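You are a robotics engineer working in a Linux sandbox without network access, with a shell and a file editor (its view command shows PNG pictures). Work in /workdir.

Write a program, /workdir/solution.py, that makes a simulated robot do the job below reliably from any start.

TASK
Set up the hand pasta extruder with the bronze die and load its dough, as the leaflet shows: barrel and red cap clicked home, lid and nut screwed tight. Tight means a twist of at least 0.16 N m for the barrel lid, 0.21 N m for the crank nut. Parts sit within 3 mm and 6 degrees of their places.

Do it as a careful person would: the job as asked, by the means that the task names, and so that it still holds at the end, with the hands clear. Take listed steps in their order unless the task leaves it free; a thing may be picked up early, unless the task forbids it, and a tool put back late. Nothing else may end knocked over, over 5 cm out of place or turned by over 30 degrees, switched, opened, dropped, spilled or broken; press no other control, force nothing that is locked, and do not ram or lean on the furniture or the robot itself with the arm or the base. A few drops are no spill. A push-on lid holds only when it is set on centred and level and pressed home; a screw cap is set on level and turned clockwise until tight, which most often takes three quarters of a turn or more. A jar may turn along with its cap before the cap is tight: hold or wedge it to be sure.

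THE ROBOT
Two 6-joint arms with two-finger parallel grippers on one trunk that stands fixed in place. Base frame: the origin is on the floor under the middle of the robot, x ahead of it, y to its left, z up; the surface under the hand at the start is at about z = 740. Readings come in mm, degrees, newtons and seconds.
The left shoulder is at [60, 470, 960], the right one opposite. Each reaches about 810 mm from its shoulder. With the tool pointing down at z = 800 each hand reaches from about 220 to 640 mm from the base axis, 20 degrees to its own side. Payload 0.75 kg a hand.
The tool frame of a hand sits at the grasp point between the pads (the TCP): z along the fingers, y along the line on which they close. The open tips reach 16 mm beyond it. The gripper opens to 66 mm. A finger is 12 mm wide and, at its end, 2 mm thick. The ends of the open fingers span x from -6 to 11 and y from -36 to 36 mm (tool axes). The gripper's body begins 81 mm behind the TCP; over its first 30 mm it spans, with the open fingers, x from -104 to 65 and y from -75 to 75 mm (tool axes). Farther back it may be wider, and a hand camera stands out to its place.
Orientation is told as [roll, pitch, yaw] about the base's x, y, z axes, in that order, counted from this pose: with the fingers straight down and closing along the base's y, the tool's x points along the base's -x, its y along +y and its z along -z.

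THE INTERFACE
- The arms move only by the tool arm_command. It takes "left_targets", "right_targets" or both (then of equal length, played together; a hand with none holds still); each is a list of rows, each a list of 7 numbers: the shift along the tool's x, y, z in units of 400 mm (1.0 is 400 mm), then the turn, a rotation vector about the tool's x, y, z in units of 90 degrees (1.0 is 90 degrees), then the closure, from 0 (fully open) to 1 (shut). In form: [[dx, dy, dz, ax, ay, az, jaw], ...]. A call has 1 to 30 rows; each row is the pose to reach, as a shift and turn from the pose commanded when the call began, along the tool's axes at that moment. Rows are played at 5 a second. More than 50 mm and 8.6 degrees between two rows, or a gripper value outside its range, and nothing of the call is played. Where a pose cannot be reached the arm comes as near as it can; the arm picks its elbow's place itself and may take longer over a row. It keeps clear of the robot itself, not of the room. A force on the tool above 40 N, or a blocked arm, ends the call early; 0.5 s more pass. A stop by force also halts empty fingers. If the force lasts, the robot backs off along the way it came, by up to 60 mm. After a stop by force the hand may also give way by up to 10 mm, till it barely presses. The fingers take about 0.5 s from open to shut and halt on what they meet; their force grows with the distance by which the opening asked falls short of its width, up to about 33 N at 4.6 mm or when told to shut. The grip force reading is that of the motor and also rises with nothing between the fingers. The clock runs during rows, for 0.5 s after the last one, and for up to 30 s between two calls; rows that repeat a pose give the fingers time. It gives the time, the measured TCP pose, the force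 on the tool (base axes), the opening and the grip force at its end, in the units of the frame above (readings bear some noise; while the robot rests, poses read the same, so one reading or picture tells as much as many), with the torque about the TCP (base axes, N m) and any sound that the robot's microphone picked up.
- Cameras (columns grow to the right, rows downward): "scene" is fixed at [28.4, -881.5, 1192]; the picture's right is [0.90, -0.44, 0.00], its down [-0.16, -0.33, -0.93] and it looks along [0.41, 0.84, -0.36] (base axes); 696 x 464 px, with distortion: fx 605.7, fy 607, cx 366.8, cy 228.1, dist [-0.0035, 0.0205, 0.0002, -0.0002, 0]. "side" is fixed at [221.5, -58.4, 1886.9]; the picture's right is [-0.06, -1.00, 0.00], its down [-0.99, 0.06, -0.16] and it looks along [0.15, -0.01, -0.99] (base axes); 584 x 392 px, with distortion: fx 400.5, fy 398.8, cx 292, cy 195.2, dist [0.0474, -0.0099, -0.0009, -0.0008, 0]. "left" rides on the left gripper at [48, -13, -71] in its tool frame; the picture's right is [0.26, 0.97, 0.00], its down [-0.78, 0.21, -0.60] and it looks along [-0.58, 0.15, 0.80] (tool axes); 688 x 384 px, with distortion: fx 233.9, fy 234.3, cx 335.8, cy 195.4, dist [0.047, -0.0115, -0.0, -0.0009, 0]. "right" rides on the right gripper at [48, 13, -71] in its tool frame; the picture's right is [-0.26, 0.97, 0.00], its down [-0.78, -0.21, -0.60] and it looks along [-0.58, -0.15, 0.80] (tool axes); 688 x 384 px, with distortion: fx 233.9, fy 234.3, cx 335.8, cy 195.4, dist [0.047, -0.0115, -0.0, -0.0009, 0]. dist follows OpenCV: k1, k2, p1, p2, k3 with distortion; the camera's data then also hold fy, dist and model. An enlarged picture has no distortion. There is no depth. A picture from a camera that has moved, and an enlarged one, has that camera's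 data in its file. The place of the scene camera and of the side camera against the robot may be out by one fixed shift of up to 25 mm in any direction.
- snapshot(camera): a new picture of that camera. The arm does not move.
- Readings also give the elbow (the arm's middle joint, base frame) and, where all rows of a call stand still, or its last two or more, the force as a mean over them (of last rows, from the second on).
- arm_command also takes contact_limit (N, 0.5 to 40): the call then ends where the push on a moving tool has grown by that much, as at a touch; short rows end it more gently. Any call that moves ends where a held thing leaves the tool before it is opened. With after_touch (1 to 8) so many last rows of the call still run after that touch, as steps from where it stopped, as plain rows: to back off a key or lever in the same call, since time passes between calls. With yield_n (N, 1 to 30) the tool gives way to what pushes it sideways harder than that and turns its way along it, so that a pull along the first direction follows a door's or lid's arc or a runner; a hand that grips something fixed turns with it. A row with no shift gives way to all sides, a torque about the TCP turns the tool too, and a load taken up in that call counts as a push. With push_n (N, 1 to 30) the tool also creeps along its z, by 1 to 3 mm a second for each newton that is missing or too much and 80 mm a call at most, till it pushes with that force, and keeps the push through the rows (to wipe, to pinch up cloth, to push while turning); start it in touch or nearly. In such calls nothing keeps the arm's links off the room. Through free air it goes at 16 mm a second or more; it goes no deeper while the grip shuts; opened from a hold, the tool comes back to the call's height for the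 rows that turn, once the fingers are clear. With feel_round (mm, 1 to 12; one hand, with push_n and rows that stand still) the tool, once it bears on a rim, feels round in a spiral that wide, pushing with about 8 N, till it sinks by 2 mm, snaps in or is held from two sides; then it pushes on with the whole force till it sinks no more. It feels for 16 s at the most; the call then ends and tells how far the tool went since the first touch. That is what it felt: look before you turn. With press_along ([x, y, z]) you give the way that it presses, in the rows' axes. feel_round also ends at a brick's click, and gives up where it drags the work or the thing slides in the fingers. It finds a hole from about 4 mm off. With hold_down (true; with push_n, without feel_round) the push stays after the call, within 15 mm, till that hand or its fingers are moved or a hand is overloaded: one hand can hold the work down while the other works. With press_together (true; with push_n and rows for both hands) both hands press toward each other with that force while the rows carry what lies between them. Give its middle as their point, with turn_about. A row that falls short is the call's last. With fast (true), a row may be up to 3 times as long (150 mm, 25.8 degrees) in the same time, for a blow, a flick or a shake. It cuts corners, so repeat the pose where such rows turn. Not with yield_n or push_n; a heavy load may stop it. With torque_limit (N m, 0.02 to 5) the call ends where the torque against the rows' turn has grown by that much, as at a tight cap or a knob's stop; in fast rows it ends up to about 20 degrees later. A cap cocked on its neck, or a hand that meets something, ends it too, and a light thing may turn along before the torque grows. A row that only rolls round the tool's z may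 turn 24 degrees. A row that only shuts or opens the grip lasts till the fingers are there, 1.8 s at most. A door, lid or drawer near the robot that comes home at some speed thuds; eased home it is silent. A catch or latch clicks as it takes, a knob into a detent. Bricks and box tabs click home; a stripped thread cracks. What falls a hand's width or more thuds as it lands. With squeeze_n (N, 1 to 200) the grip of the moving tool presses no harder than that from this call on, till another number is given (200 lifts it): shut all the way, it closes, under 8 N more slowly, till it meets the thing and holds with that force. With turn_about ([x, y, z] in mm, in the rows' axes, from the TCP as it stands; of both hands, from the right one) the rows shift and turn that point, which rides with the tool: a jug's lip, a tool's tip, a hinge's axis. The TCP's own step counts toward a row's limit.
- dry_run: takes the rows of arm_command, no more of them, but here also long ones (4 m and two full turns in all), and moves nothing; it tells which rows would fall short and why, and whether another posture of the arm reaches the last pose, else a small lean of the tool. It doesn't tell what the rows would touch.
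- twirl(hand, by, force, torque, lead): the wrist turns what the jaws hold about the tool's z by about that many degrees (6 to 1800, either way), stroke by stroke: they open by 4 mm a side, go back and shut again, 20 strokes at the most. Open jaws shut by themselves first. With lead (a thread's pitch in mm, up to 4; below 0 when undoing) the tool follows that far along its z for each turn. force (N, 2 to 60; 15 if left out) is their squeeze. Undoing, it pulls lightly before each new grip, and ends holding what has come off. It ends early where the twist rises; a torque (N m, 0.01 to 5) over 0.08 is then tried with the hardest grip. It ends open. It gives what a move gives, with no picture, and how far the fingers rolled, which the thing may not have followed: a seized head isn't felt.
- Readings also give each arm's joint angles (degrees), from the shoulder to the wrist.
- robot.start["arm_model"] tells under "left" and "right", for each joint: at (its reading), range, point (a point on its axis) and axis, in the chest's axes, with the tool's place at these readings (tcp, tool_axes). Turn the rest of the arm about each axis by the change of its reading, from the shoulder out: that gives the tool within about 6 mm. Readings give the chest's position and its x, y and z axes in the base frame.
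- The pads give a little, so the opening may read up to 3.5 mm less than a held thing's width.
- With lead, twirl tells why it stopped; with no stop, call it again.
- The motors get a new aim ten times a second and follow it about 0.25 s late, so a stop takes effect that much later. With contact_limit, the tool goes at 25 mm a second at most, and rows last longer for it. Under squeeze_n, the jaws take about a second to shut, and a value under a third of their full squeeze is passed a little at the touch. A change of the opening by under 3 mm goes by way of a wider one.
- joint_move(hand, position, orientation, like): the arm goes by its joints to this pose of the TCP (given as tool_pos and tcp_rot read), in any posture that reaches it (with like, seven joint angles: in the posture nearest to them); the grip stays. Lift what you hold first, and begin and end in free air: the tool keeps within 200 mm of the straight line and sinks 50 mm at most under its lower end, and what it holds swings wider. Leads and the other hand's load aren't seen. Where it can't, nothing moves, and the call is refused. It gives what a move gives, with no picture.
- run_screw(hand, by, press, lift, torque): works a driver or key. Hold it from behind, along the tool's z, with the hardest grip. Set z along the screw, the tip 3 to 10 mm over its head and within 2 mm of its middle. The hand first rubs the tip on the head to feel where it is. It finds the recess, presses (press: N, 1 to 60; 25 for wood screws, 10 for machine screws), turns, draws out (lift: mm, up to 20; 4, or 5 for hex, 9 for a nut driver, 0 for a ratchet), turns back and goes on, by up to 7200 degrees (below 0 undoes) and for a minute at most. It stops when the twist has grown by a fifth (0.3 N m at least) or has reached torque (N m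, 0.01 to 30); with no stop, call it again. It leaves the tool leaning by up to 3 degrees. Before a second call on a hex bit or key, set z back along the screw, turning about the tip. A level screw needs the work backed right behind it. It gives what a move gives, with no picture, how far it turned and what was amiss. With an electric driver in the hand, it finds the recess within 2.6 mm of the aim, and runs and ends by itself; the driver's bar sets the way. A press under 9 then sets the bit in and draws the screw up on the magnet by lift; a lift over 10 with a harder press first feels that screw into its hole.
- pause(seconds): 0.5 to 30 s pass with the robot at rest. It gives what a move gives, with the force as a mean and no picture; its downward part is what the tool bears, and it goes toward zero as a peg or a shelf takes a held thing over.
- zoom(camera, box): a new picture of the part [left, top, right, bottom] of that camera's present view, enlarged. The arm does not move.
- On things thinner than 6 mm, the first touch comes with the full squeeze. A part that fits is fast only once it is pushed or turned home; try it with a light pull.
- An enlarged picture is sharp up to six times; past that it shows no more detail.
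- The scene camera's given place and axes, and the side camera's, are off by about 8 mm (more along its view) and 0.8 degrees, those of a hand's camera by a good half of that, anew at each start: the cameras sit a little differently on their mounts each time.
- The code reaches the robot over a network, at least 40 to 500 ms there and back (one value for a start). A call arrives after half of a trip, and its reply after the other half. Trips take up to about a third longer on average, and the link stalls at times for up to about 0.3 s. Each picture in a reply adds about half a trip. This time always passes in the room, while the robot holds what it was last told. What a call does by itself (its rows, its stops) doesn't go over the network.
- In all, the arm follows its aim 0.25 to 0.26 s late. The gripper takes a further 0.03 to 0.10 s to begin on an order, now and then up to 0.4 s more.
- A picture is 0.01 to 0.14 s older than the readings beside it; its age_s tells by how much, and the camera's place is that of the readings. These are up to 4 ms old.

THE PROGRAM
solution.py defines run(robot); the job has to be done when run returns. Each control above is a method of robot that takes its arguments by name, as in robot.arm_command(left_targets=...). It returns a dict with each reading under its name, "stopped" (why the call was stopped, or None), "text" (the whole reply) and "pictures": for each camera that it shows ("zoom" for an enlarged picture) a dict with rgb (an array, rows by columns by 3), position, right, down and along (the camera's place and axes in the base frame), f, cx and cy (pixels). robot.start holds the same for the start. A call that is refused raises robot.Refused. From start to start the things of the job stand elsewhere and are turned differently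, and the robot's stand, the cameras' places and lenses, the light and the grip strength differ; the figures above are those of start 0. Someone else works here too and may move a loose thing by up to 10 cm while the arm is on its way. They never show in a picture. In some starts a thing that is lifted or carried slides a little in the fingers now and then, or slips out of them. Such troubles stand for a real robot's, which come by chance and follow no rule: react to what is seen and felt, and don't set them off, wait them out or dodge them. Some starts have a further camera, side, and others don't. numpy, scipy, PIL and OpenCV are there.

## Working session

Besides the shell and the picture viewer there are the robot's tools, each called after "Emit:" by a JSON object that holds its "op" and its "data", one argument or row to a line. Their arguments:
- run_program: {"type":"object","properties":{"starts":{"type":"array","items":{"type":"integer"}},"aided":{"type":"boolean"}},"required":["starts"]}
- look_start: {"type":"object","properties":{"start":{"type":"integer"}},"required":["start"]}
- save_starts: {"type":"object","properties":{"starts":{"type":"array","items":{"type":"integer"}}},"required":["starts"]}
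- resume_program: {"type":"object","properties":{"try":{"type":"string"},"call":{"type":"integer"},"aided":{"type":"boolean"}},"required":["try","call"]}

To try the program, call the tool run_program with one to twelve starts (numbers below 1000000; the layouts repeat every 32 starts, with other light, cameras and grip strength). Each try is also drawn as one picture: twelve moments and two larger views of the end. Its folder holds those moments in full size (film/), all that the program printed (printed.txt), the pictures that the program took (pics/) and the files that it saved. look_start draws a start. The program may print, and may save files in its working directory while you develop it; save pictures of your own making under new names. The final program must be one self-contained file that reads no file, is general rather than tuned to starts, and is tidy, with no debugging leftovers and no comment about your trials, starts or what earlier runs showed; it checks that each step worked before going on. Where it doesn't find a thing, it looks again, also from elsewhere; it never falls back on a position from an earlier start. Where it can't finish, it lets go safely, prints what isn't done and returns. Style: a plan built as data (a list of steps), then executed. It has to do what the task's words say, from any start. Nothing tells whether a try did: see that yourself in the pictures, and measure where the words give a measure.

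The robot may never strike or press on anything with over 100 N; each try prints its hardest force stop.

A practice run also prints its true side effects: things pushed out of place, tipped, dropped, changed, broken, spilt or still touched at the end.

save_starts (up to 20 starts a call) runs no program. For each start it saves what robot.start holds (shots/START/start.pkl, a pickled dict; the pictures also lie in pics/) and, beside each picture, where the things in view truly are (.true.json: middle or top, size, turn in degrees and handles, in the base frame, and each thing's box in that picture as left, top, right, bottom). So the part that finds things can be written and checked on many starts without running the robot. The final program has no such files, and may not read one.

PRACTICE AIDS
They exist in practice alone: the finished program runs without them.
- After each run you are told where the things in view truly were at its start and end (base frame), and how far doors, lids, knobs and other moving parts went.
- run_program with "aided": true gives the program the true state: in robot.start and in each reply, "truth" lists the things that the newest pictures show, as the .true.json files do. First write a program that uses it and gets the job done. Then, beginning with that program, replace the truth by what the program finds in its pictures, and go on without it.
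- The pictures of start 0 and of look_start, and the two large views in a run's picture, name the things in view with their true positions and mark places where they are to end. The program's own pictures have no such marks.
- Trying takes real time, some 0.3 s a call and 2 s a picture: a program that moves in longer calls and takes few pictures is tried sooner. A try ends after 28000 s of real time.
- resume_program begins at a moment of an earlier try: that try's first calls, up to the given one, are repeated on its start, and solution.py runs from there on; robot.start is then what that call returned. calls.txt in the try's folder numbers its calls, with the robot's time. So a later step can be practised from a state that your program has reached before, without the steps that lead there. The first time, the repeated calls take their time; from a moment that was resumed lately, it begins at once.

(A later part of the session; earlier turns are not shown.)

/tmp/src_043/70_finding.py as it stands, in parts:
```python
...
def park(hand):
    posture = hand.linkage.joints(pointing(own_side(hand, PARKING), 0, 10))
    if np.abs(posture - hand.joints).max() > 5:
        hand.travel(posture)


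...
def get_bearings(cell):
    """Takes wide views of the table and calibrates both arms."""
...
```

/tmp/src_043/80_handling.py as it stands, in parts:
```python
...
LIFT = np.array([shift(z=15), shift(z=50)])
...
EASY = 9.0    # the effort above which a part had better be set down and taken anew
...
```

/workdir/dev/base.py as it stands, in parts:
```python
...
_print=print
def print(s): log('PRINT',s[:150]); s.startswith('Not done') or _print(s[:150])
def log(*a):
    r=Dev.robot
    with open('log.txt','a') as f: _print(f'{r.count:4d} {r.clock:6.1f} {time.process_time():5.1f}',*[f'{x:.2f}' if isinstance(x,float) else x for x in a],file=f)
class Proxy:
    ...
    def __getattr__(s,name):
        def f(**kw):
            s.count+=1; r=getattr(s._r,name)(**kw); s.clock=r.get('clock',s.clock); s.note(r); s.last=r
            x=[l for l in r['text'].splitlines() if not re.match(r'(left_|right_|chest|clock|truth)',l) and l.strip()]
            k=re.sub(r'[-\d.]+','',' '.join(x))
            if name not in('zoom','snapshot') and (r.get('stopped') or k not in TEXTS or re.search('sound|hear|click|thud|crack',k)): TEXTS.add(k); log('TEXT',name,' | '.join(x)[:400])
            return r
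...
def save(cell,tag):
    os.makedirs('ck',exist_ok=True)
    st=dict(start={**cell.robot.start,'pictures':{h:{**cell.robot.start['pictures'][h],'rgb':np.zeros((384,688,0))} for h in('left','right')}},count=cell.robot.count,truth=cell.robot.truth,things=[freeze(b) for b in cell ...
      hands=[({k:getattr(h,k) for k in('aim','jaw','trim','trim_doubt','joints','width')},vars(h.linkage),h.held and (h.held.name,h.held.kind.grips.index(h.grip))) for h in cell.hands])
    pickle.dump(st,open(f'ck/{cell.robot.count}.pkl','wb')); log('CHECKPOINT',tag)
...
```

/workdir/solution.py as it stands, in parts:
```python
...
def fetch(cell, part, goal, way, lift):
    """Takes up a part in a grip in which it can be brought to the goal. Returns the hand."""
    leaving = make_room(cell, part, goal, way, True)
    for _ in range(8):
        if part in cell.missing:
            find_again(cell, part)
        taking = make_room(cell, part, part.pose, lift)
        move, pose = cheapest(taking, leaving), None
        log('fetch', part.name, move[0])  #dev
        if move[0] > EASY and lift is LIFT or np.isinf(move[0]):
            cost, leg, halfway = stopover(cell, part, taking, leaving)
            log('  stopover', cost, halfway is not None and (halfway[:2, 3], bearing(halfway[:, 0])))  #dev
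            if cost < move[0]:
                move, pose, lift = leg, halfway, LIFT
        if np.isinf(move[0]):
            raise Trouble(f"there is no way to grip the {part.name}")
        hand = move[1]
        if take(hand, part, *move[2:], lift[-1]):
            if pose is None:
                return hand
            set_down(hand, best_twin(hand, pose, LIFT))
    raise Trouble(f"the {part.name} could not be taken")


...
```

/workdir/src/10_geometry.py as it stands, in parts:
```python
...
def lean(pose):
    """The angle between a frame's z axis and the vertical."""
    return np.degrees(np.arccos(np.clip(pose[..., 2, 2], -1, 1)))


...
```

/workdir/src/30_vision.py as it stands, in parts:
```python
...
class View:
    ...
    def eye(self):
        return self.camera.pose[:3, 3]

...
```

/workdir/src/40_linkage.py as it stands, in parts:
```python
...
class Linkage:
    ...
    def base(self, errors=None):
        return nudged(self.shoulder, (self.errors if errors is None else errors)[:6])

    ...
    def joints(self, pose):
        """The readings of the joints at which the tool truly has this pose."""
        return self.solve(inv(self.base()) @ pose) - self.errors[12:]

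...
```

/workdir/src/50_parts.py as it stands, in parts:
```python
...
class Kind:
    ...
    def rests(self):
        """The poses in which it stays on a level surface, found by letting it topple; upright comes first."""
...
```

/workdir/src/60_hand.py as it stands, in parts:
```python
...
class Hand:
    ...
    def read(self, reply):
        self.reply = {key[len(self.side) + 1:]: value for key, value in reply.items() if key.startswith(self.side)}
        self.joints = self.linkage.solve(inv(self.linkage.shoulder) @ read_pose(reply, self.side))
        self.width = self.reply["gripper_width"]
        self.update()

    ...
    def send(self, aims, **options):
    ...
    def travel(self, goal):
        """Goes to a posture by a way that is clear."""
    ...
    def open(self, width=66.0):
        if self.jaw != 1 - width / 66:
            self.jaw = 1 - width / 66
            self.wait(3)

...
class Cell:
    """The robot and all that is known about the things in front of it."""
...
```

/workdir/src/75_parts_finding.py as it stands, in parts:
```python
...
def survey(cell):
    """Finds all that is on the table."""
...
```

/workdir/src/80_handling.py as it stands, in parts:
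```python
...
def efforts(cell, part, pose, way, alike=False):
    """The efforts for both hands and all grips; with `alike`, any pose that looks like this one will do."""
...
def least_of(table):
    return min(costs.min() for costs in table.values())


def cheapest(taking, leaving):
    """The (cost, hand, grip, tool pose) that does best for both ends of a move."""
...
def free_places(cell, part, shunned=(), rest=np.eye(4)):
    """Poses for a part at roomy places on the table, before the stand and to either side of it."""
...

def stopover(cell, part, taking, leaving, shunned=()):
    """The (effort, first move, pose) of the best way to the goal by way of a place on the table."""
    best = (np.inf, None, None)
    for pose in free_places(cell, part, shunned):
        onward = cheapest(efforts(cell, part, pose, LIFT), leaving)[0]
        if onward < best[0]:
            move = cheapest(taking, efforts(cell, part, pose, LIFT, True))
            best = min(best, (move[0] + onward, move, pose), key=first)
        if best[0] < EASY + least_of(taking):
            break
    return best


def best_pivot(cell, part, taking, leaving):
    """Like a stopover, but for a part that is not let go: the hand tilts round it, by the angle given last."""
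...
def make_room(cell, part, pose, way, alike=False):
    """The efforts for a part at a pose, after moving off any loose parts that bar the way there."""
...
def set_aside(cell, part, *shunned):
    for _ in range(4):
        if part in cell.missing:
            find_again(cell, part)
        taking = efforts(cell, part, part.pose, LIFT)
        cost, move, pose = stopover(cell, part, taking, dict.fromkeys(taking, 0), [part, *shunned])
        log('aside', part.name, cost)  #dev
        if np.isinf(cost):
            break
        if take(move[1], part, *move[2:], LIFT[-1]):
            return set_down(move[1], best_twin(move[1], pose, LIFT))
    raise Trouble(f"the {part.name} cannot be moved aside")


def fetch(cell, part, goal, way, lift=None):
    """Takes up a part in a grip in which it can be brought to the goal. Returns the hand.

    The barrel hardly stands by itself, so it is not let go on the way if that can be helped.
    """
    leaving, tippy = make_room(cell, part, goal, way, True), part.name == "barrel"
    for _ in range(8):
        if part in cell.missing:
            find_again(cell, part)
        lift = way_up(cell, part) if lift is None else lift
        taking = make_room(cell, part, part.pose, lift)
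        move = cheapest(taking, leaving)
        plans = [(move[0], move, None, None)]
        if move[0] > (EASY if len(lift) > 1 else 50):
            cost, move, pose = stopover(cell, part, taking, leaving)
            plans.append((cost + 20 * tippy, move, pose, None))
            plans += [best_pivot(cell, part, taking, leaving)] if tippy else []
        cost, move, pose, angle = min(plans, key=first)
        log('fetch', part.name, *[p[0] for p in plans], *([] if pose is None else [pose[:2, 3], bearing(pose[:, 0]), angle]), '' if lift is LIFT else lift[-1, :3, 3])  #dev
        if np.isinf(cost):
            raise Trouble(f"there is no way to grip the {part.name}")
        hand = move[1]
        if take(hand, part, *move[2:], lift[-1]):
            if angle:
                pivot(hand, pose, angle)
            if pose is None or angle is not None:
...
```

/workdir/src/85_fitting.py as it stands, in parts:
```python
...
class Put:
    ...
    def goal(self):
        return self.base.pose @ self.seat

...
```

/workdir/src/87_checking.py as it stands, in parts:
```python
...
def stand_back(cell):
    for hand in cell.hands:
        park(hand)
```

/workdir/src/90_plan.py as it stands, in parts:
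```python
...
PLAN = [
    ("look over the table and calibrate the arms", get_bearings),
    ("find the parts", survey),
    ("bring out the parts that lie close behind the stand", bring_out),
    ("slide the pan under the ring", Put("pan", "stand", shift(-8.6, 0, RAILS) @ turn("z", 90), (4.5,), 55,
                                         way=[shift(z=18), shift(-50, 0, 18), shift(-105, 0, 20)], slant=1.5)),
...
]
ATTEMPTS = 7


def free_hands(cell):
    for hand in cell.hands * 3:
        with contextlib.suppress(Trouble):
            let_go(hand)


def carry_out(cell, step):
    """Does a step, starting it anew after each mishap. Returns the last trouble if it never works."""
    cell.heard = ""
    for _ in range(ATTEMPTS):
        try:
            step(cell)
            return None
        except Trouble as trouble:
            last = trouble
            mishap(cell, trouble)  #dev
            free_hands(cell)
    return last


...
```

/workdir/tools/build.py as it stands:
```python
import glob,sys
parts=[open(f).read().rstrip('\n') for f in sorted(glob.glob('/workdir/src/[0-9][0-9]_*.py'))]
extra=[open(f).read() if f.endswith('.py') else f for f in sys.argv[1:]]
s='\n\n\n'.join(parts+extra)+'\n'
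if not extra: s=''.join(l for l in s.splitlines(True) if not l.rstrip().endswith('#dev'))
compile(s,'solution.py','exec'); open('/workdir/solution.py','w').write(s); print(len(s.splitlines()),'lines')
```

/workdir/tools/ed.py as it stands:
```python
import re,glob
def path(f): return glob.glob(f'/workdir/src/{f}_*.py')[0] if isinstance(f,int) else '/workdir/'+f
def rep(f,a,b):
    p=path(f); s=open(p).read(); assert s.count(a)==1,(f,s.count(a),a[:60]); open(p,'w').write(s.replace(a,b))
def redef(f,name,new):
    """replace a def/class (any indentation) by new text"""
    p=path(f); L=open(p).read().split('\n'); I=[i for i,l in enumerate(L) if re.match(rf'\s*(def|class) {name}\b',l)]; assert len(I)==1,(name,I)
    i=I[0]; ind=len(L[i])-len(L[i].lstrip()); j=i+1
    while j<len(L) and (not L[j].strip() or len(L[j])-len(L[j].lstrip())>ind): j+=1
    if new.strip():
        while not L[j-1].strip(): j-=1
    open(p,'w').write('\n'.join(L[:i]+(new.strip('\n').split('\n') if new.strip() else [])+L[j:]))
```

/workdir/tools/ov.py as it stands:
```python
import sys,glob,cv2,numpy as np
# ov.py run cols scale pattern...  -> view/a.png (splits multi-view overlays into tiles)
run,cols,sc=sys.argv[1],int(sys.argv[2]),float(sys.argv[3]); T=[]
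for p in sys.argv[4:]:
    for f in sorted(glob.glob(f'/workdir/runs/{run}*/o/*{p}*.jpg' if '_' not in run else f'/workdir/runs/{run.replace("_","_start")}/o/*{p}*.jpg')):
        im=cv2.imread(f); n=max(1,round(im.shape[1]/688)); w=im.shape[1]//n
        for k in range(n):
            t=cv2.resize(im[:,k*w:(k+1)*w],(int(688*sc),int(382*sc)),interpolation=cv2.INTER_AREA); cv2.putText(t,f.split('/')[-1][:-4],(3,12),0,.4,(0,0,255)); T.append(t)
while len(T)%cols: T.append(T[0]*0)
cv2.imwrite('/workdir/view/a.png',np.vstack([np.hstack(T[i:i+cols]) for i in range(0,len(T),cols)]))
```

View /workdir/view/a.png

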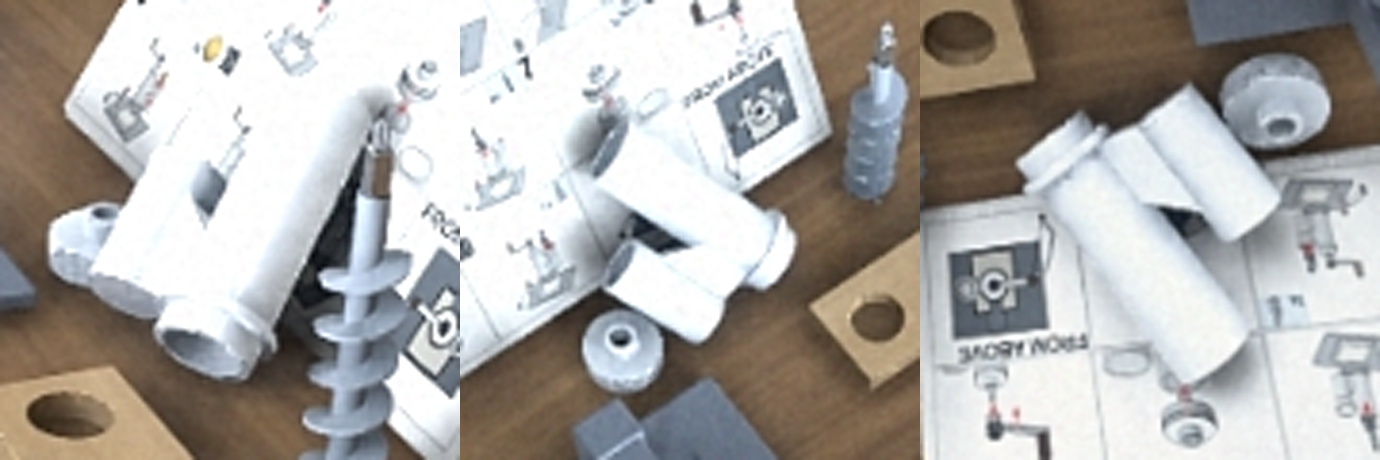

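```bash
cd /workdir && export OMP_NUM_THREADS=1 OPENBLAS_NUM_THREADS=1 && python3 - <<'E'
exec(open('tools/ed.py').read())
redef(80,'stopover','''
def tippy(part):
    """Whether a part hardly stands by itself, so that it had better be laid down or not let go at all."""
    return part.name == "barrel"


def stopover(cell, part, taking, leaving=None, shunned=()):
    """The (effort, first move, pose) of the best way to the goal by way of a place on the table."""
    best = (np.inf, None, None)
    for rest in part.kind.rests[2::-1] if tippy(part) else [np.eye(4)]:
        for pose in free_places(cell, part, shunned, rest):
            onward = 30 * (tippy(part) and lean(rest) < 1)
            if onward < best[0]:
                onward += cheapest(efforts(cell, part, pose, LIFT), leaving or dict.fromkeys(taking, 0))[0]
            if onward < best[0]:
                move = cheapest(taking, efforts(cell, part, pose, LIFT, True))
                best = min(best, (move[0] + onward, move, pose), key=first)
            if best[0] < EASY + least_of(taking):
                return best
    return best
''')
rep(80,"stopover(cell, part, taking, dict.fromkeys(taking, 0), [part, *shunned])","stopover(cell, part, taking, shunned=[part, *shunned])")
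rep(80,'''    """Takes up a part in a grip in which it can be brought to the goal. Returns the hand.

    The barrel hardly stands by itself, so it is not let go on the way if that can be helped.
    """
    leaving, tippy = make_room(cell, part, goal, way, True), part.name == "barrel"
''','''    """Takes up a part in a grip in which it can be brought to the goal. Returns the hand."""
    leaving = make_room(cell, part, goal, way, True)
''')
rep(80,'''            cost, move, pose = stopover(cell, part, taking, leaving)
            plans.append((cost + 20 * tippy, move, pose, None))
            plans += [best_pivot(cell, part, taking, leaving)] if tippy else []
''','''            plans += [best_pivot(cell, part, taking, leaving) if tippy(part) else
                      (*stopover(cell, part, taking, leaving), None)]
        if tippy(part) and min(plans, key=first)[0] > least_of(taking) + 20:
            plans = [(*stopover(cell, part, taking), None)]
''')
rep(90,'''def free_hands(cell):
    for hand in cell.hands * 3:
        with contextlib.suppress(Trouble):
''','''def free_hands(cell):
    for hand in cell.hands * 3:
        with contextlib.suppress(*MISHAPS):
''')
rep(90,"except Trouble as trouble:","except MISHAPS as trouble:")
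rep(90,"ATTEMPTS = 7\n","ATTEMPTS = 7\nMISHAPS = (Trouble, ValueError, IndexError, cv2.error)    # the last three: a reckoning failed on odd data\n")
E
cat > dev/e8.py <<'E'
def experiment(robot):
    cell=Cell(robot); get_bearings(cell); save(cell,'cal')
    h=cell.hands[1]; park(h); q=h.joints.copy()
    survey(cell); save(cell,'survey')
    for text,step in PLAN:
        if getattr(step,'names',[0])[0]=='barrel':
            log('STEP',text); print(str(carry_out(cell,step))); save(cell,text)
    stand_back(cell)
    cell.floor=500; cell.things[:]=[t for t in cell.things if t.name!='wall']
    h.travel(np.array([-60,30,40,0,40,0.])); h.travel(np.array([-60,66,25,0,20,0.]))
    for a in (66,67,68,69,69.9,71):
        aim=h.aim.copy(); aim[1]=a; h.send(np.tile(aim,(6,1))); log('LIMIT',a,h.joints,h.reply['contact_force'])
E
tools/dryall 13 1 | cut -c1-400; python3 tools/build.py dev/base.py dev/e8.py
```

```text
L1 ring[471   0] 1241s cpu72 | OUT:3x 26s | pan:2x | barrel: cinf piv90.0 | stand_the_barrel_upright: HIT right/lid -2 in straighten
L13 ring[471  50] 1295s cpu78 | OUT: 13s | pan:2x | barrel:3x cinf 33s piv110.0 | stand_the_barrel_upright: HIT right/lid -2 in straighten
2628 lines
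```

Emit:
{"op": "run_program", "data": {
  "starts": [4,6,13,1],
  "aided": true
}}

```text
start 4: the program ran to its end; ended at 543 s after 232 calls; force stops 0; side effects: none; picture: runs/046_start4/film.png
truly, at the start (base frame, mm): small floured pan middle [393.0, 225.0, 750.0], turned -123.0 degrees; swing wire arm middle [416.0, 354.0, 751.0], turned 180.0 degrees; bronze rigatoni die middle [372.0, -216.0, 751.0], turned 11.0 degrees; hopper funnel middle [343.0, -16.0, 758.0], turned 25.0 degrees; feed auger middle [347.0, -334.0, 834.0], turned -139.0 degrees; extruder crank middle [457.0, -327.0, 751.0], turned -73.0 degrees; firm dough ball middle [699.0, 234.0, 754.0], turned -99.0 degrees; firm dough ball middle [493.0, 470.0, 754.0], turned 7.0 degrees; loop pusher middle [595.0, 202.0, 786.0], turned -82.0 degrees; post cap middle [402.0, 99.0, 748.0], turned 117.0 degrees; extruder barrel middle [654.0, -181.0, 815.0], turned 82.0 degrees; barrel lid middle [454.0, -189.0, 755.0], turned -74.0 degrees; crank nut middle [613.0, -420.0, 749.0], turned -91.0 degrees; steel spaghetti die middle [356.0, -115.0, 751.0], turned -90.0 degrees; dough board middle [571.0, 315.0, 744.0], turned -90.0 degrees; extruder stand middle [531.0, 6.0, 785.0], turned -90.0 degrees
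truly, at the end (base frame, mm): small floured pan middle [393.0, 225.0, 750.0], turned -123.0 degrees; swing wire arm middle [416.0, 354.0, 751.0], turned 180.0 degrees; bronze rigatoni die middle [372.0, -216.0, 751.0], turned 11.0 degrees; hopper funnel middle [343.0, -16.0, 758.0], turned 25.0 degrees; feed auger middle [347.0, -334.0, 834.0], turned -139.0 degrees; extruder crank middle [457.0, -327.0, 751.0], turned -73.0 degrees; firm dough ball middle [699.0, 234.0, 754.0], turned -99.0 degrees; firm dough ball middle [493.0, 470.0, 754.0], turned 7.0 degrees; loop pusher middle [595.0, 202.0, 786.0], turned -82.0 degrees; post cap middle [402.0, 99.0, 748.0], turned 117.0 degrees; extruder barrel middle [520.0, -27.0, 892.0], turned -89.0 degrees; barrel lid middle [454.0, -189.0, 755.0], turned -74.0 degrees; crank nut middle [613.0, -420.0, 749.0], turned -91.0 degrees
None

start 6: the program ran to its end; ended at 345 s after 140 calls; force stops 0; side effects: none; picture: runs/046_start6/film.png
truly, at the start (base frame, mm): small floured pan middle [380.0, 230.0, 750.0], turned -79.0 degrees; swing wire arm middle [371.0, 399.0, 751.0], turned -124.0 degrees; bronze rigatoni die middle [337.0, 37.0, 751.0], turned -150.0 degrees; hopper funnel middle [729.0, 267.0, 758.0], turned 65.0 degrees; feed auger middle [623.0, -17.0, 834.0], turned 116.0 degrees; extruder crank middle [312.0, -288.0, 751.0], turned -76.0 degrees; firm dough ball middle [615.0, 109.0, 754.0], turned 140.0 degrees; firm dough ball middle [653.0, 225.0, 754.0], turned -90.0 degrees; loop pusher middle [579.0, 449.0, 786.0], turned -26.0 degrees; post cap middle [271.0, 191.0, 748.0], turned 83.0 degrees; extruder barrel middle [443.0, -482.0, 766.0], turned 144.0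 degrees; barrel lid middle [420.0, -218.0, 755.0], turned -4.0 degrees; crank nut middle [411.0, -343.0, 749.0], turned 13.0 degrees; steel spaghetti die middle [306.0, -115.0, 751.0], turned -90.0 degrees; extruder stand middle [481.0, 6.0, 785.0], turned -90.0 degrees; dough board middle [521.0, 315.0, 744.0], turned -90.0 degrees
truly, at the end (base frame, mm): small floured pan middle [380.0, 230.0, 750.0], turned -79.0 degrees; swing wire arm middle [371.0, 399.0, 751.0], turned -124.0 degrees; bronze rigatoni die middle [337.0, 37.0, 751.0], turned -150.0 degrees; hopper funnel middle [729.0, 267.0, 758.0], turned 65.0 degrees; feed auger middle [623.0, -17.0, 834.0], turned 116.0 degrees; extruder crank middle [312.0, -288.0, 751.0], turned -76.0 degrees; firm dough ball middle [615.0, 109.0, 754.0], turned 140.0 degrees; firm dough ball middle [653.0, 225.0, 754.0], turned -90.0 degrees; loop pusher middle [579.0, 449.0, 786.0], turned -26.0 degrees; post cap middle [271.0, 191.0, 748.0], turned 83.0 degrees; extruder barrel middle [471.0, -26.0, 892.0], turned -90.0 degrees; barrel lid middle [420.0, -218.0, 755.0], turned -4.0 degrees; crank nut middle [411.0, -343.0, 749.0], turned 13.0 degrees
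None

start 13: the program ran to its end; ended at 557 s after 178 calls; force stops 0; side effects: none; picture: runs/046_start13/film.png
truly, at the start (base frame, mm): small floured pan middle [338.0, 242.0, 750.0], turned -102.0 degrees; swing wire arm middle [341.0, 425.0, 751.0], turned 63.0 degrees; bronze rigatoni die middle [390.0, -147.0, 751.0], turned 78.0 degrees; hopper funnel middle [323.0, 102.0, 758.0], turned 154.0 degrees; feed auger middle [632.0, -246.0, 834.0], turned -10.0 degrees; extruder crank middle [405.0, -278.0, 751.0], turned -81.0 degrees; firm dough ball middle [590.0, 233.0, 754.0], turned 144.0 degrees; firm dough ball middle [639.0, 302.0, 754.0], turned -77.0 degrees; loop pusher middle [434.0, 383.0, 786.0], turned -106.0 degrees; post cap middle [304.0, 30.0, 748.0], turned -26.0 degrees; extruder barrel middle [653.0, -83.0, 796.0], turned 114.0 degrees; barrel lid middle [625.0, -11.0, 755.0], turned -177.0 degrees; crank nut middle [256.0, -329.0, 749.0], turned 77.0 degrees; extruder stand middle [481.0, 56.0, 785.0], turned -90.0 degrees; steel spaghetti die middle [306.0, -65.0, 751.0], turned -90.0 degrees; dough board middle [521.0, 365.0, 744.0], turned -90.0 degrees
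truly, at the end (base frame, mm): small floured pan middle [338.0, 242.0, 750.0], turned -102.0 degrees; swing wire arm middle [341.0, 425.0, 751.0], turned 63.0 degrees; bronze rigatoni die middle [390.0, -147.0, 751.0], turned 78.0 degrees; hopper funnel middle [323.0, 102.0, 758.0], turned 154.0 degrees; feed auger middle [632.0, -246.0, 834.0], turned -10.0 degrees; extruder crank middle [405.0, -278.0, 751.0], turned -81.0 degrees; firm dough ball middle [590.0, 233.0, 754.0], turned 144.0 degrees; firm dough ball middle [639.0, 302.0, 754.0], turned -77.0 degrees; loop pusher middle [434.0, 383.0, 786.0], turned -106.0 degrees; post cap middle [304.0, 30.0, 748.0], turned -26.0 degrees; extruder barrel middle [471.0, 24.0, 893.0], turned -90.0 degrees; barrel lid middle [625.0, -11.0, 755.0], turned -177.0 degrees; crank nut middle [256.0, -329.0, 749.0], turned 77.0 degrees; dough board middle [521.0, 365.0, 744.0], turned -90.0 degrees
None

start 1: the program ran to its end; ended at 360 s after 163 calls; force stops 0; side effects: none; picture: runs/046_start1/film.png
truly, at the start (base frame, mm): small floured pan middle [368.0, 241.0, 750.0], turned -83.0 degrees; swing wire arm middle [384.0, 404.0, 751.0], turned 96.0 degrees; bronze rigatoni die middle [290.0, -290.0, 751.0], turned -156.0 degrees; hopper funnel middle [316.0, 81.0, 758.0], turned 20.0 degrees; feed auger middle [565.0, -166.0, 834.0], turned 164.0 degrees; extruder crank middle [378.0, -301.0, 751.0], turned -88.0 degrees; firm dough ball middle [535.0, 171.0, 754.0], turned -15.0 degrees; firm dough ball middle [635.0, -12.0, 754.0], turned 21.0 degrees; loop pusher middle [495.0, 443.0, 786.0], turned 113.0 degrees; post cap middle [617.0, -128.0, 748.0], turned 83.0 degrees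; extruder barrel middle [522.0, -520.0, 766.0], turned -129.0 degrees; barrel lid middle [605.0, -318.0, 755.0], turned 31.0 degrees; crank nut middle [357.0, -201.0, 749.0], turned 29.0 degrees; steel spaghetti die middle [306.0, -115.0, 751.0], turned -90.0 degrees; extruder stand middle [481.0, 6.0, 785.0], turned -90.0 degrees; drying block middle [495.0, -323.0, 750.0], turned -94.0 degrees
truly, at the end (base frame, mm): small floured pan middle [368.0, 241.0, 750.0], turned -83.0 degrees; swing wire arm middle [384.0, 404.0, 751.0], turned 96.0 degrees; bronze rigatoni die middle [290.0, -290.0, 751.0], turned -156.0 degrees; hopper funnel middle [316.0, 81.0, 758.0], turned 20.0 degrees; feed auger middle [565.0, -166.0, 834.0], turned 164.0 degrees; extruder crank middle [378.0, -301.0, 751.0], turned -88.0 degrees; firm dough ball middle [535.0, 171.0, 754.0], turned -15.0 degrees; firm dough ball middle [635.0, -12.0, 754.0], turned 21.0 degrees; loop pusher middle [495.0, 443.0, 786.0], turned 113.0 degrees; post cap middle [617.0, -128.0, 748.0], turned 83.0 degrees; extruder barrel middle [471.0, -25.0, 893.0], turned -90.0 degrees; barrel lid middle [605.0, -318.0, 755.0], turned 31.0 degrees; crank nut middle [357.0, -201.0, 749.0], turned 29.0 degrees
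None
<run_path>.Trouble: the right arm fell short
```

```bash
cd /workdir; for s in 4 6 13 1; do echo == $s; tools/lg 046_$s | sed -n '/CHECKPOINT survey/,$p' | grep -v 'close in\|peck\|File\|^ *raise\|^ *[a-z.]*(' | cut -c1-170; done
```

```text
== 4
 106 246.4 30.8 CHECKPOINT survey
 106 246.4 30.8 STEP click the barrel into the ring
fetch barrel inf 3.39 [338.5 -450 ] 0.00 -60.00 
sight barrel [1.5 0.2 -1.5 -0.1 -0.1 0.1] 0.86 1 1
take barrel right tilt 25.00 moved [1.3 0.3 -1.5 -0.1 -0.1 0.1]
sight barrel [1.6 -0.3 0.1 -0.1 0 0 ] 0.82 1 1
sight barrel [-0.2 0 0.3 -0.2 0 0.1] 0.83 1 1
set down [0.3 -0.9 0.2 -0.3 -0.1 0.3]
pivot -60.00 [3.1 0.3 7.3] 49.50 4.20
sight barrel [-3 7 1.2 1.5 0.3 1.3] 0.94 1 1
sight barrel [0.3 0.2 0 0.1 -0.2 -0.1] 0.97 1 1
measure barrel [0.8 0 2.4 0.3 -0.2 -0.3] sup 0.85 lean 0.5
measure barrel [-10.6 -5.2 -1.8 -2.2 4.3 0.8] sup 0.43 0.85 lean 5.1
measure barrel [-6.8 -2.9 0.6 -1.3 3.2 0.8] sup 0.86 lean 3.9
measure barrel [-8.3 -3.3 0.4 -1.7 3.7 -0.9] sup 0.87 lean 4.5
measure barrel [-9.3 -4.8 -0.3 -1.5 3.9 2.1] sup 0.55 0.87 lean 4.6
measure barrel [-8.1 -3.3 1.3 -1.8 4.1 1.4] sup 0.69 0.85 lean 5.3
measure barrel [-9.4 -2.6 0.7 -1.3 4.4 0.6] sup 0.83 lean 5.2
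measure barrel [-12.7 -4.2 1.1 -1.8 5.9 2.8] sup 0.45 0.83 lean 7.0
measure barrel [-12.3 -1 0.1 -0.6 5.3 1.1] sup 0.48 0.81 lean 5.8
measure barrel [-5.7 -1.1 0.8 -0.2 2.8 1.4] sup 0.80 lean 3.4
measure barrel [-7.1 -1.1 -0.3 -0.5 3.2 -0.1] sup 0.81 lean 4.0
measure barrel [-3.8 -0.5 0.5 -0.2 1.9 -0.3] sup 0.80 lean 2.6
 188 412.2 42.4 TROUBLE the barrel does not go on @ __call__>insert right w48.4 [518, -28, 926] yaw -90 tilt 2 z [849, 1003]
sight barrel [-0.6 -2.8 -0.4 -2 -0.2 0.4] 0.78 1 1
set down [-0.8 0.5 0.9 0.4 0.4 0.2]
fetch barrel 1.86 
sight barrel [-0.8 0.3 0.3 -0.7 -0.3 -0.3] 0.95 1 1
take barrel right tilt 35.00 moved [-1.4 1.9 0.3 -0.7 -0.3 -0.3]
sight barrel [0.7 0.1 -0.1 0.1 -0.5 0.2] 0.95 1 1
sight barrel [0 0.3 -0.1 0.2 -0.1 0 ] 0.97 1 1
measure barrel [-0.1 -0.8 -0.1 -0.1 -0.1 -0.1] sup 0.85 lean 0.2
down [2.4 0.7 4.9 0.1 -0.5 0.2]
 215 495.6 45.8 TEXT arm_command right joints allow a turn about the tool's z of: [310, -40] | heard: snap
press 12 [-0.7 -0.9 -0.3 -0.4 -0.1 0.3]
measure barrel [-0.1 0 -0.1 0.1 -0.5 0.6] sup 0.83 lean 0.5
VERIFY barrel [-0.1 0 -0.1 0.1 -0.5 0.6] 0.23 0.83 barrel[520, -27, 892] y-89 t0
PRINT None
 220 500.9 46.3 CHECKPOINT click the barrel into the ring
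LIMIT 66 [-59.9 66.7 25.3 0.1 19.8 0.2] [-4.3, 7.8, 1.7]
LIMIT 67 [-59.9 67.5 25.7 0.1 19.5 0.2] [-3.4, 5.6, 0.6]
LIMIT 68 [-59.9 68.5 25.6 0.1 19.3 0.1] [-1.7, 5.2, 1.7]
LIMIT 69 [-59.9 69.8 25.5 0.1 19.7 0.1] [-5.2, 9.1, 1.4]
LIMIT 69.90 [-59.9 70.2 25.6 0.1 19.5 0 ] [0.2, 0.8, 1]
LIMIT 71 [-59.9 70 28.2 0 18 0 ] [0.7, 0, 0.3]
 232 542.7 46.8 END
== 6
 107 254.6 35.7 CHECKPOINT survey
 107 254.6 35.7 STEP click the barrel into the ring
fetch barrel 4.95 
sight barrel [1 -1 -1.2 -1.6 -1.7 -0.6] 0.83 1 1
take barrel right tilt 45.00 moved [0.1 -0.5 -0.7 -1.6 -1.7 -0.6]
sight barrel [0 1.3 0.1 0.2 -0.2 0.1] 0.89 1 1
sight barrel [5.9 -1.6 -0.4 -1.1 -3.8 -0.8] 0.82 1 1
measure barrel [-0.4 0.3 0 0.3 -0.3 -0.1] sup 0.93 lean 0.2
down [-0.1 -0.2 5.1 -0.1 -0.3 0.4]
 125 304.1 38.4 TEXT arm_command right joints allow a turn about the tool's z of: [90, -250] | heard: snap
press 12 [0.2 -0.6 0 -0.2 -0.3 0.1]
measure barrel [-0.1 -0.3 -0.3 -0.2 -0.3 0.2] sup 0.87 lean 0.3
VERIFY barrel [-0.1 -0.3 -0.3 -0.2 -0.3 0.2] 0.18 0.87 barrel[471, -26, 892] y-90 t0
PRINT None
 130 309.3 38.9 CHECKPOINT click the barrel into the ring
LIMIT 66 [-60.1 66.7 25.1 -0.7 19.6 0.6] [1.3, -3.2, 1.5]
LIMIT 67 [-60.1 67.8 25.2 -0.8 19.9 0.6] [-5, 7.8, 1.2]
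LIMIT 68 [-60 68.7 25.6 0.2 19.9 0 ] [-5.6, 10.3, 1.8]
LIMIT 69 [-60 69.6 25.8 -0.7 19.5 0.5] [-6.6, 9.7, 0.9]
LIMIT 69.90 [-60 70.1 25.9 -0.3 19.3 0.1] [3.2, -3.1, 1.8]
LIMIT 71 [-60 70.4 28.3 -1 18.2 0.9] [-5.8, 9.9, 1.3]
 140 345.3 39.3 END
== 13
 118 354.8 162.7 CHECKPOINT survey
 118 354.8 162.7 STEP click the barrel into the ring
fetch barrel inf 19.43 [386.7 -450 ] 0.00 -150.00 
sight barrel [0 -0.2 0.4 -0.5 0.3 -0.6] 0.89 1 1
take barrel right tilt 105.00 moved [1.2 -0.4 -0.7 -0.5 0.3 -0.6]
sight barrel [3.8 0.7 -3 1 -1.8 0.5] 0.87 1 1
sight barrel [-4.4 -4 2.2 -2 1.9 -1.2] 0.67 1 1
sight barrel [3.1 -35.3 3.7 -16 -1.5 -1.7] 0.77 15 2
set down [-1.3 -1.2 0.1 -0.4 0.1 -0.4]
pivot -150.00 [3 0.6 4.8] 48.80 4.70
sight barrel [-1 -0.3 0.4 -0.5 0.5 -2.5] 0.30 1 1
sight barrel [-0.8 19.1 5.3 3.9 0.2 -5.4] 0.52 15 2
sight barrel [3.9 2.4 -2.6 -0.2 -0.2 2.6] 0.53 1 1
sight barrel [8.5 4.2 1.3 0.9 -2.4 -0.3] 0.81 15 2
measure barrel [0.5 1.2 0.3 0.4 -0.7 -0.3] sup 0.86 lean 0.6
down [0.3 0.9 5.1 0.1 -0.6 0.3]
 162 511.7 180.3 TEXT arm_command right joints allow a turn about the tool's z of: [270, -70] | heard: snap
press 12 [-0.6 1 -0.8 -0.5 -0.1 0.3]
measure barrel [0 -0.1 0 -0.7 -0.4 0.4] sup 0.83 lean 0.8
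VERIFY barrel [0 -0.1 0 -0.7 -0.4 0.4] 0.41 0.83 barrel[471, 24, 893] y-90 t1
PRINT None
 167 516.9 180.8 CHECKPOINT click the barrel into the ring
LIMIT 66 [-59.9 66.8 25.4 0.1 19.1 -0.1] [1, -3.1, 1.3]
LIMIT 67 [-59.9 67.6 25.6 0.1 19.4 -0.1] [-3.8, 5.3, 0.5]
LIMIT 68 [-59.9 68.5 25.9 0.5 19.1 -0.4] [2, -3, 1.2]
LIMIT 69 [-59.9 69.2 26.4 0.5 18.7 -0.3] [1.8, -3, 0.4]
LIMIT 69.90 [-59.9 70 26.6 0.5 18.9 -0.4] [-4.4, 7.4, 0.5]
LIMIT 71 [-59.9 70.3 27.8 0.9 18.2 -0.7] [2.1, -1.8, 1.6]
 178 556.9 180.9 END
== 1
 107 226.6 29.5 CHECKPOINT survey
 107 226.6 29.5 STEP click the barrel into the ring
fetch barrel 5.47 
sight barrel [-0.7 0.5 0.2 0.4 0.3 -0.1] 0.95 1 1
take barrel right tilt 75.00 moved [-0.7 0.4 -0.6 0.4 0.3 -0.1]
sight barrel [-1.2 0.1 0.1 0 0.3 0.4] 0.92 1 1
 115 246.1 31.5 TEXT arm_command right joints allow a turn about the tool's z of: [110, -230] | stopped in row 10 (right hand): the held thing left the tool; the commande
 117 247 31.6 TROUBLE stopped in row 10 (right hand): the held thing left the tool; the commanded pose is now the measured one @ __call__>offer>go>travel>follow>send righ
sight barrel [0 -0.6 0 0.1 -0.1 0.2] 0.41 1 1
guess barrel [593.1 -450.8 740 ] 0.38 [596.1 -450.8 765.8] 92.69
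check barrel 0.00 0.95
sight barrel [1 -0.2 0 0.2 0.4 -0.1] 0.89 1 1
fetch barrel 6.03 
sight barrel [-1.2 -0.1 -0.7 0.1 0 0.1] 0.92 1 1
take barrel right tilt 80.00 moved [-1.2 0 -0.7 0.1 0 0.1]
sight barrel [-0.5 0.1 -0.7 0.2 -0.2 -0.3] 0.93 1 1
sight barrel [0.2 -0.1 -0.1 0 0 -0.2] 0.87 1 1
measure barrel [-0.4 0.4 0.3 0.1 0.3 0 ] sup 0.89 lean 0.7
down [0 0 5.2 -0.4 -0.7 0.3]
 152 330.3 40.1 TEXT arm_command right joints allow a turn about the tool's z of: [60, -280] | heard: snap
press 12 [1.2 0.7 0 -0.8 -0.3 0.4]
measure barrel [-0.1 -0.2 0.3 -1.4 0.4 0.2] sup 0.89 lean 1.4
VERIFY barrel [-0.1 -0.2 0.3 -1.4 0.4 0.2] 0.82 0.89 barrel[471, -25, 893] y-90 t1
PRINT None
 157 335 40.5 CHECKPOINT click the barrel into the ring
Traceback (most recent call last):
<run_path>.Trouble: the right arm fell short
PRINT <run_path>.Trouble: the right arm fell short
 163 360.3 40.9 END
```

```bash
cd /workdir && ls runs/046_start4 && grep -n 'pivot\|TROUBLE\|peck' runs/046_start4/log.txt | cut -c1-150 | head -8; sed -n '118,132p' runs/046_start4/calls.txt | cut -c1-260; tail -12 runs/046_start1/log.txt | cut -c1-200
```

```text
calls.txt
ck
film
film.png
log.txt
moves.pkl
o
pics
printed.txt
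solution.py
views.pkl
63: 119  287.7  32.6   pivot -60.00 [3.1 0.3 7.3] 49.50 4.20
67: 131  319.2  33.7   peck 14 14.72 [ 5.7  2.3  0.   0.6 -1.1  0.1] offset [0. 0. 0.]
69: 136  327.9  34.9   peck 14 12.90 [-0.1  0.9  0.   0.7 -0.7 -0. ] offset [-2.8 -1.1  0. ]
71: 141  336.1  35.6   peck 14 12.94 [ 0.8 -0.2  0.   0.5 -0.8  0.4] offset [-2.8 -1.6  0. ]
73: 146  344.1  36.0   peck 14 13.05 [-0.4 -0.2  0.   0.5 -0.8  0.2] offset [-3.  -1.5  0. ]
75: 151  352.6  37.1   peck 14 11.75 [ 1.2 -0.6  0.   0.3 -0.6 -0.1] offset [-2.8 -1.4  0. ]
77: 156  360.8  38.0   peck 14 12.59 [ 2.2 -0.1  0.   0.4 -0.7 -0.1] offset [-3.  -1.1  0. ]
79: 161  368.6  38.4   peck 14 12.98 [ 0.7  0.   0.   0.3 -0.7 -0.1] offset [-3. -1.  0.]
118 280.8 s arm_command
119 287.7 s arm_command
120 289.6 s arm_command
121 292.9 s arm_command
122 293.3 s zoom
123 300.6 s arm_command
124 304.9 s arm_command
125 310.4 s arm_command
126 310.8 s zoom
127 313.6 s arm_command
128 314.0 s zoom
129 314.6 s zoom
130 315.2 s zoom
131 319.2 s arm_command
132 321.8 s arm_command
  File "solution.py", line 2607, in run
    try: experiment(robot)
         ~~~~~~~~~~^^^^^^^
  File "solution.py", line 2625, in experiment
    h.travel(np.array([-60,30,40,0,40,0.])); h.travel(np.array([-60,66,25,0,20,0.]))
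                                             ~~~~~~~~^^^^^^^^^^^^^^^^^^^^^^^^^^^^^^^
  File "solution.py", line 1131, in travel
    raise Trouble(f"the {self.side} arm fell short")
<run_path>.Trouble: the right arm fell short

 163  360.3  40.9 PRINT <run_path>.Trouble: the right arm fell short
 163  360.3  40.9 END
```

```bash
cd /workdir && python3 - <<'E'
exec(open('tools/ed.py').read())
rep('dev/base.py',"            x=[l for l in r['text']","""            if 'left_gripper_width' in r and name!='zoom':
                with open('trace.txt','a') as f: _print(s.count,name,[k[0]+str(len(v)) if 'targets' in k else f'{k}={v}' for k,v in kw.items() if k not in('position','orientation','like')],*[f"{h[0]} {r[h+'_gripper_width']} {r[h+'_grasp_force']}N {r[h+'_contact_force']}" for h in('left','right')],'<'.join(f.name for f in traceback.extract_stack()[-3:-9:-1]),file=f)
            x=[l for l in r['text']""")
E
cat > solution.py <<'E'
def run(robot):
    def p(t,r): print(t,r['right_gripper_width'],r['right_grasp_force'])
    p('start',robot.start)
    for k in range(2): p('200',robot.arm_command(right_targets=[[0]*6+[1.0]]*5,squeeze_n=200))
    p('plain',robot.arm_command(right_targets=[[0]*6+[1.0]]*5))
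    p('.8',robot.arm_command(right_targets=[[0]*6+[.8]]*5))
    p('1',robot.arm_command(right_targets=[[0]*6+[1.]]*5))
    p('open',robot.arm_command(right_targets=[[0]*6+[.22]]*5))
    p('1',robot.arm_command(right_targets=[[0]*6+[1.]]*5))
E
```

```text
(no output)
```

Emit:
{"op": "resume_program", "data": {
  "try": "046_start4",
  "call": 119
}}

```text
start 4: the program ran to its end; ended at 301 s after 7 calls; force stops 0; side effects: hp barrel is still touched; picture: runs/047_start4/film.png
truly, at the start (base frame, mm): small floured pan middle [393.0, 225.0, 750.0], turned -123.0 degrees; swing wire arm middle [416.0, 354.0, 751.0], turned 180.0 degrees; bronze rigatoni die middle [372.0, -216.0, 751.0], turned 11.0 degrees; hopper funnel middle [343.0, -16.0, 758.0], turned 25.0 degrees; feed auger middle [347.0, -334.0, 834.0], turned -139.0 degrees; extruder crank middle [457.0, -327.0, 751.0], turned -73.0 degrees; firm dough ball middle [699.0, 234.0, 754.0], turned -99.0 degrees; firm dough ball middle [493.0, 470.0, 754.0], turned 7.0 degrees; loop pusher middle [595.0, 202.0, 786.0], turned -82.0 degrees; post cap middle [402.0, 99.0, 748.0], turned 117.0 degrees; extruder barrel middle [654.0, -181.0, 815.0], turned 82.0 degrees; barrel lid middle [454.0, -189.0, 755.0], turned -74.0 degrees; crank nut middle [613.0, -420.0, 749.0], turned -91.0 degrees; steel spaghetti die middle [356.0, -115.0, 751.0], turned -90.0 degrees; dough board middle [571.0, 315.0, 744.0], turned -90.0 degrees; extruder stand middle [531.0, 6.0, 785.0], turned -90.0 degrees
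truly, at the end (base frame, mm): small floured pan middle [393.0, 225.0, 750.0], turned -123.0 degrees; swing wire arm middle [416.0, 354.0, 751.0], turned 180.0 degrees; bronze rigatoni die middle [372.0, -216.0, 751.0], turned 11.0 degrees; hopper funnel middle [343.0, -16.0, 758.0], turned 25.0 degrees; feed auger middle [347.0, -334.0, 834.0], turned -139.0 degrees; extruder crank middle [457.0, -327.0, 751.0], turned -73.0 degrees; firm dough ball middle [699.0, 234.0, 754.0], turned -99.0 degrees; firm dough ball middle [493.0, 470.0, 754.0], turned 7.0 degrees; loop pusher middle [595.0, 202.0, 786.0], turned -82.0 degrees; post cap middle [402.0, 99.0, 748.0], turned 117.0 degrees; extruder barrel middle [361.0, -437.0, 815.0], turned 2.0 degrees; barrel lid middle [454.0, -189.0, 755.0], turned -74.0 degrees; crank nut middle [613.0, -420.0, 749.0], turned -91.0 degrees; drying block middle [580.0, -275.0, 750.0], turned -90.0 degrees
start 49.5 4.2
200 49.1 31.4
200 49.1 31.9
plain 49.1 31.4
.8 49.1 31.8
1 49.1 32.0
open 51.5 0.0
1 49.1 32.9
```

```bash
cd /workdir && tools/st 043_4 'click the barrel' | head -24; rm -f view/a.png; ls runs/046_start4/o | sed -n '20,30p' | tr '\n' ' '; python3 tools/ov.py 046_4 1 0.66 122 135 140
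```

```text
 250 584.4 57.4 STEP click the barrel into the ring
fetch barrel inf
stopover 5.67 (array([349.9, 221 ]), np.float64(45.0))
sight barrel [-0.6 0.6 1.6 0 0.1 -0.8] 0.88 1
take barrel right tilt 60.00 moved [-0.3 0.5 1.6 0 0.1 -0.8]
close in [0 0.7 -0.9]
sight barrel [-0.9 -1.7 -0.7 -0.6 0.4 0 ] 0.98 1
sight barrel [-0.9 -0.6 -0.3 -0.2 0.3 0 ] 0.96 1
set down [0.4 -0.6 -0.2 -0.2 -0.3 0.1]
fetch barrel 1.78
sight barrel [0.6 -0.6 3.9 0.2 -0.2 -0.1] 0.30 1
guess barrel [463.9 185 740 ] 0.33 [457.9 191 765.8] 92.70
check barrel 0.02 0.92
sight barrel [0 -0.1 1.1 0.4 0.2 0.1] 0.81 1
fetch barrel inf
stopover 7.53 (array([342., 240.]), np.float64(0.0))
sight barrel [1.9 0.1 1.1 -0.5 0.9 -0.4] 0.95 1
take barrel left tilt 85.00 moved [1.5 -0.8 -0.3 -0.5 0.9 -0.4]
close in [1.2 0.6 -0.2]
 286 696.8 67.9 TEXT arm_command left joints allow a turn about the tool's z of: [180, -170] | heard: pop
sight barrel [-1.2 -1.3 -5.1 0.2 -2.6 0.8] 0.89 1
 288 699.9 68.2 TEXT arm_command left joints allow a turn about the tool's z of: [140, -200] | stops so far: 1, the hardest at 40 N | stopped in row 8 (left hand): the force on the tool pass
 289 701 68.2 TEXT joint_move stops so far: 1, the hardest at 40 N
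 290 701 68.2 TROUBLE stopped in row 8 (left hand): the force on the tool passed its limit at 40 N (the readings are from after the stop); the commanded pose is now the measured one @ __call
0122_sightbarrel.jpg 0126_sightbarrel.jpg 0130_mbarrel.jpg 0135_mbarrel.jpg 0140_mbarrel.jpg 0145_mbarrel.jpg 0150_mbarrel.jpg 0155_mbarrel.jpg 0160_mbarrel.jpg 0165_mbarrel.jpg 0170_mbarrel.jpg 
```

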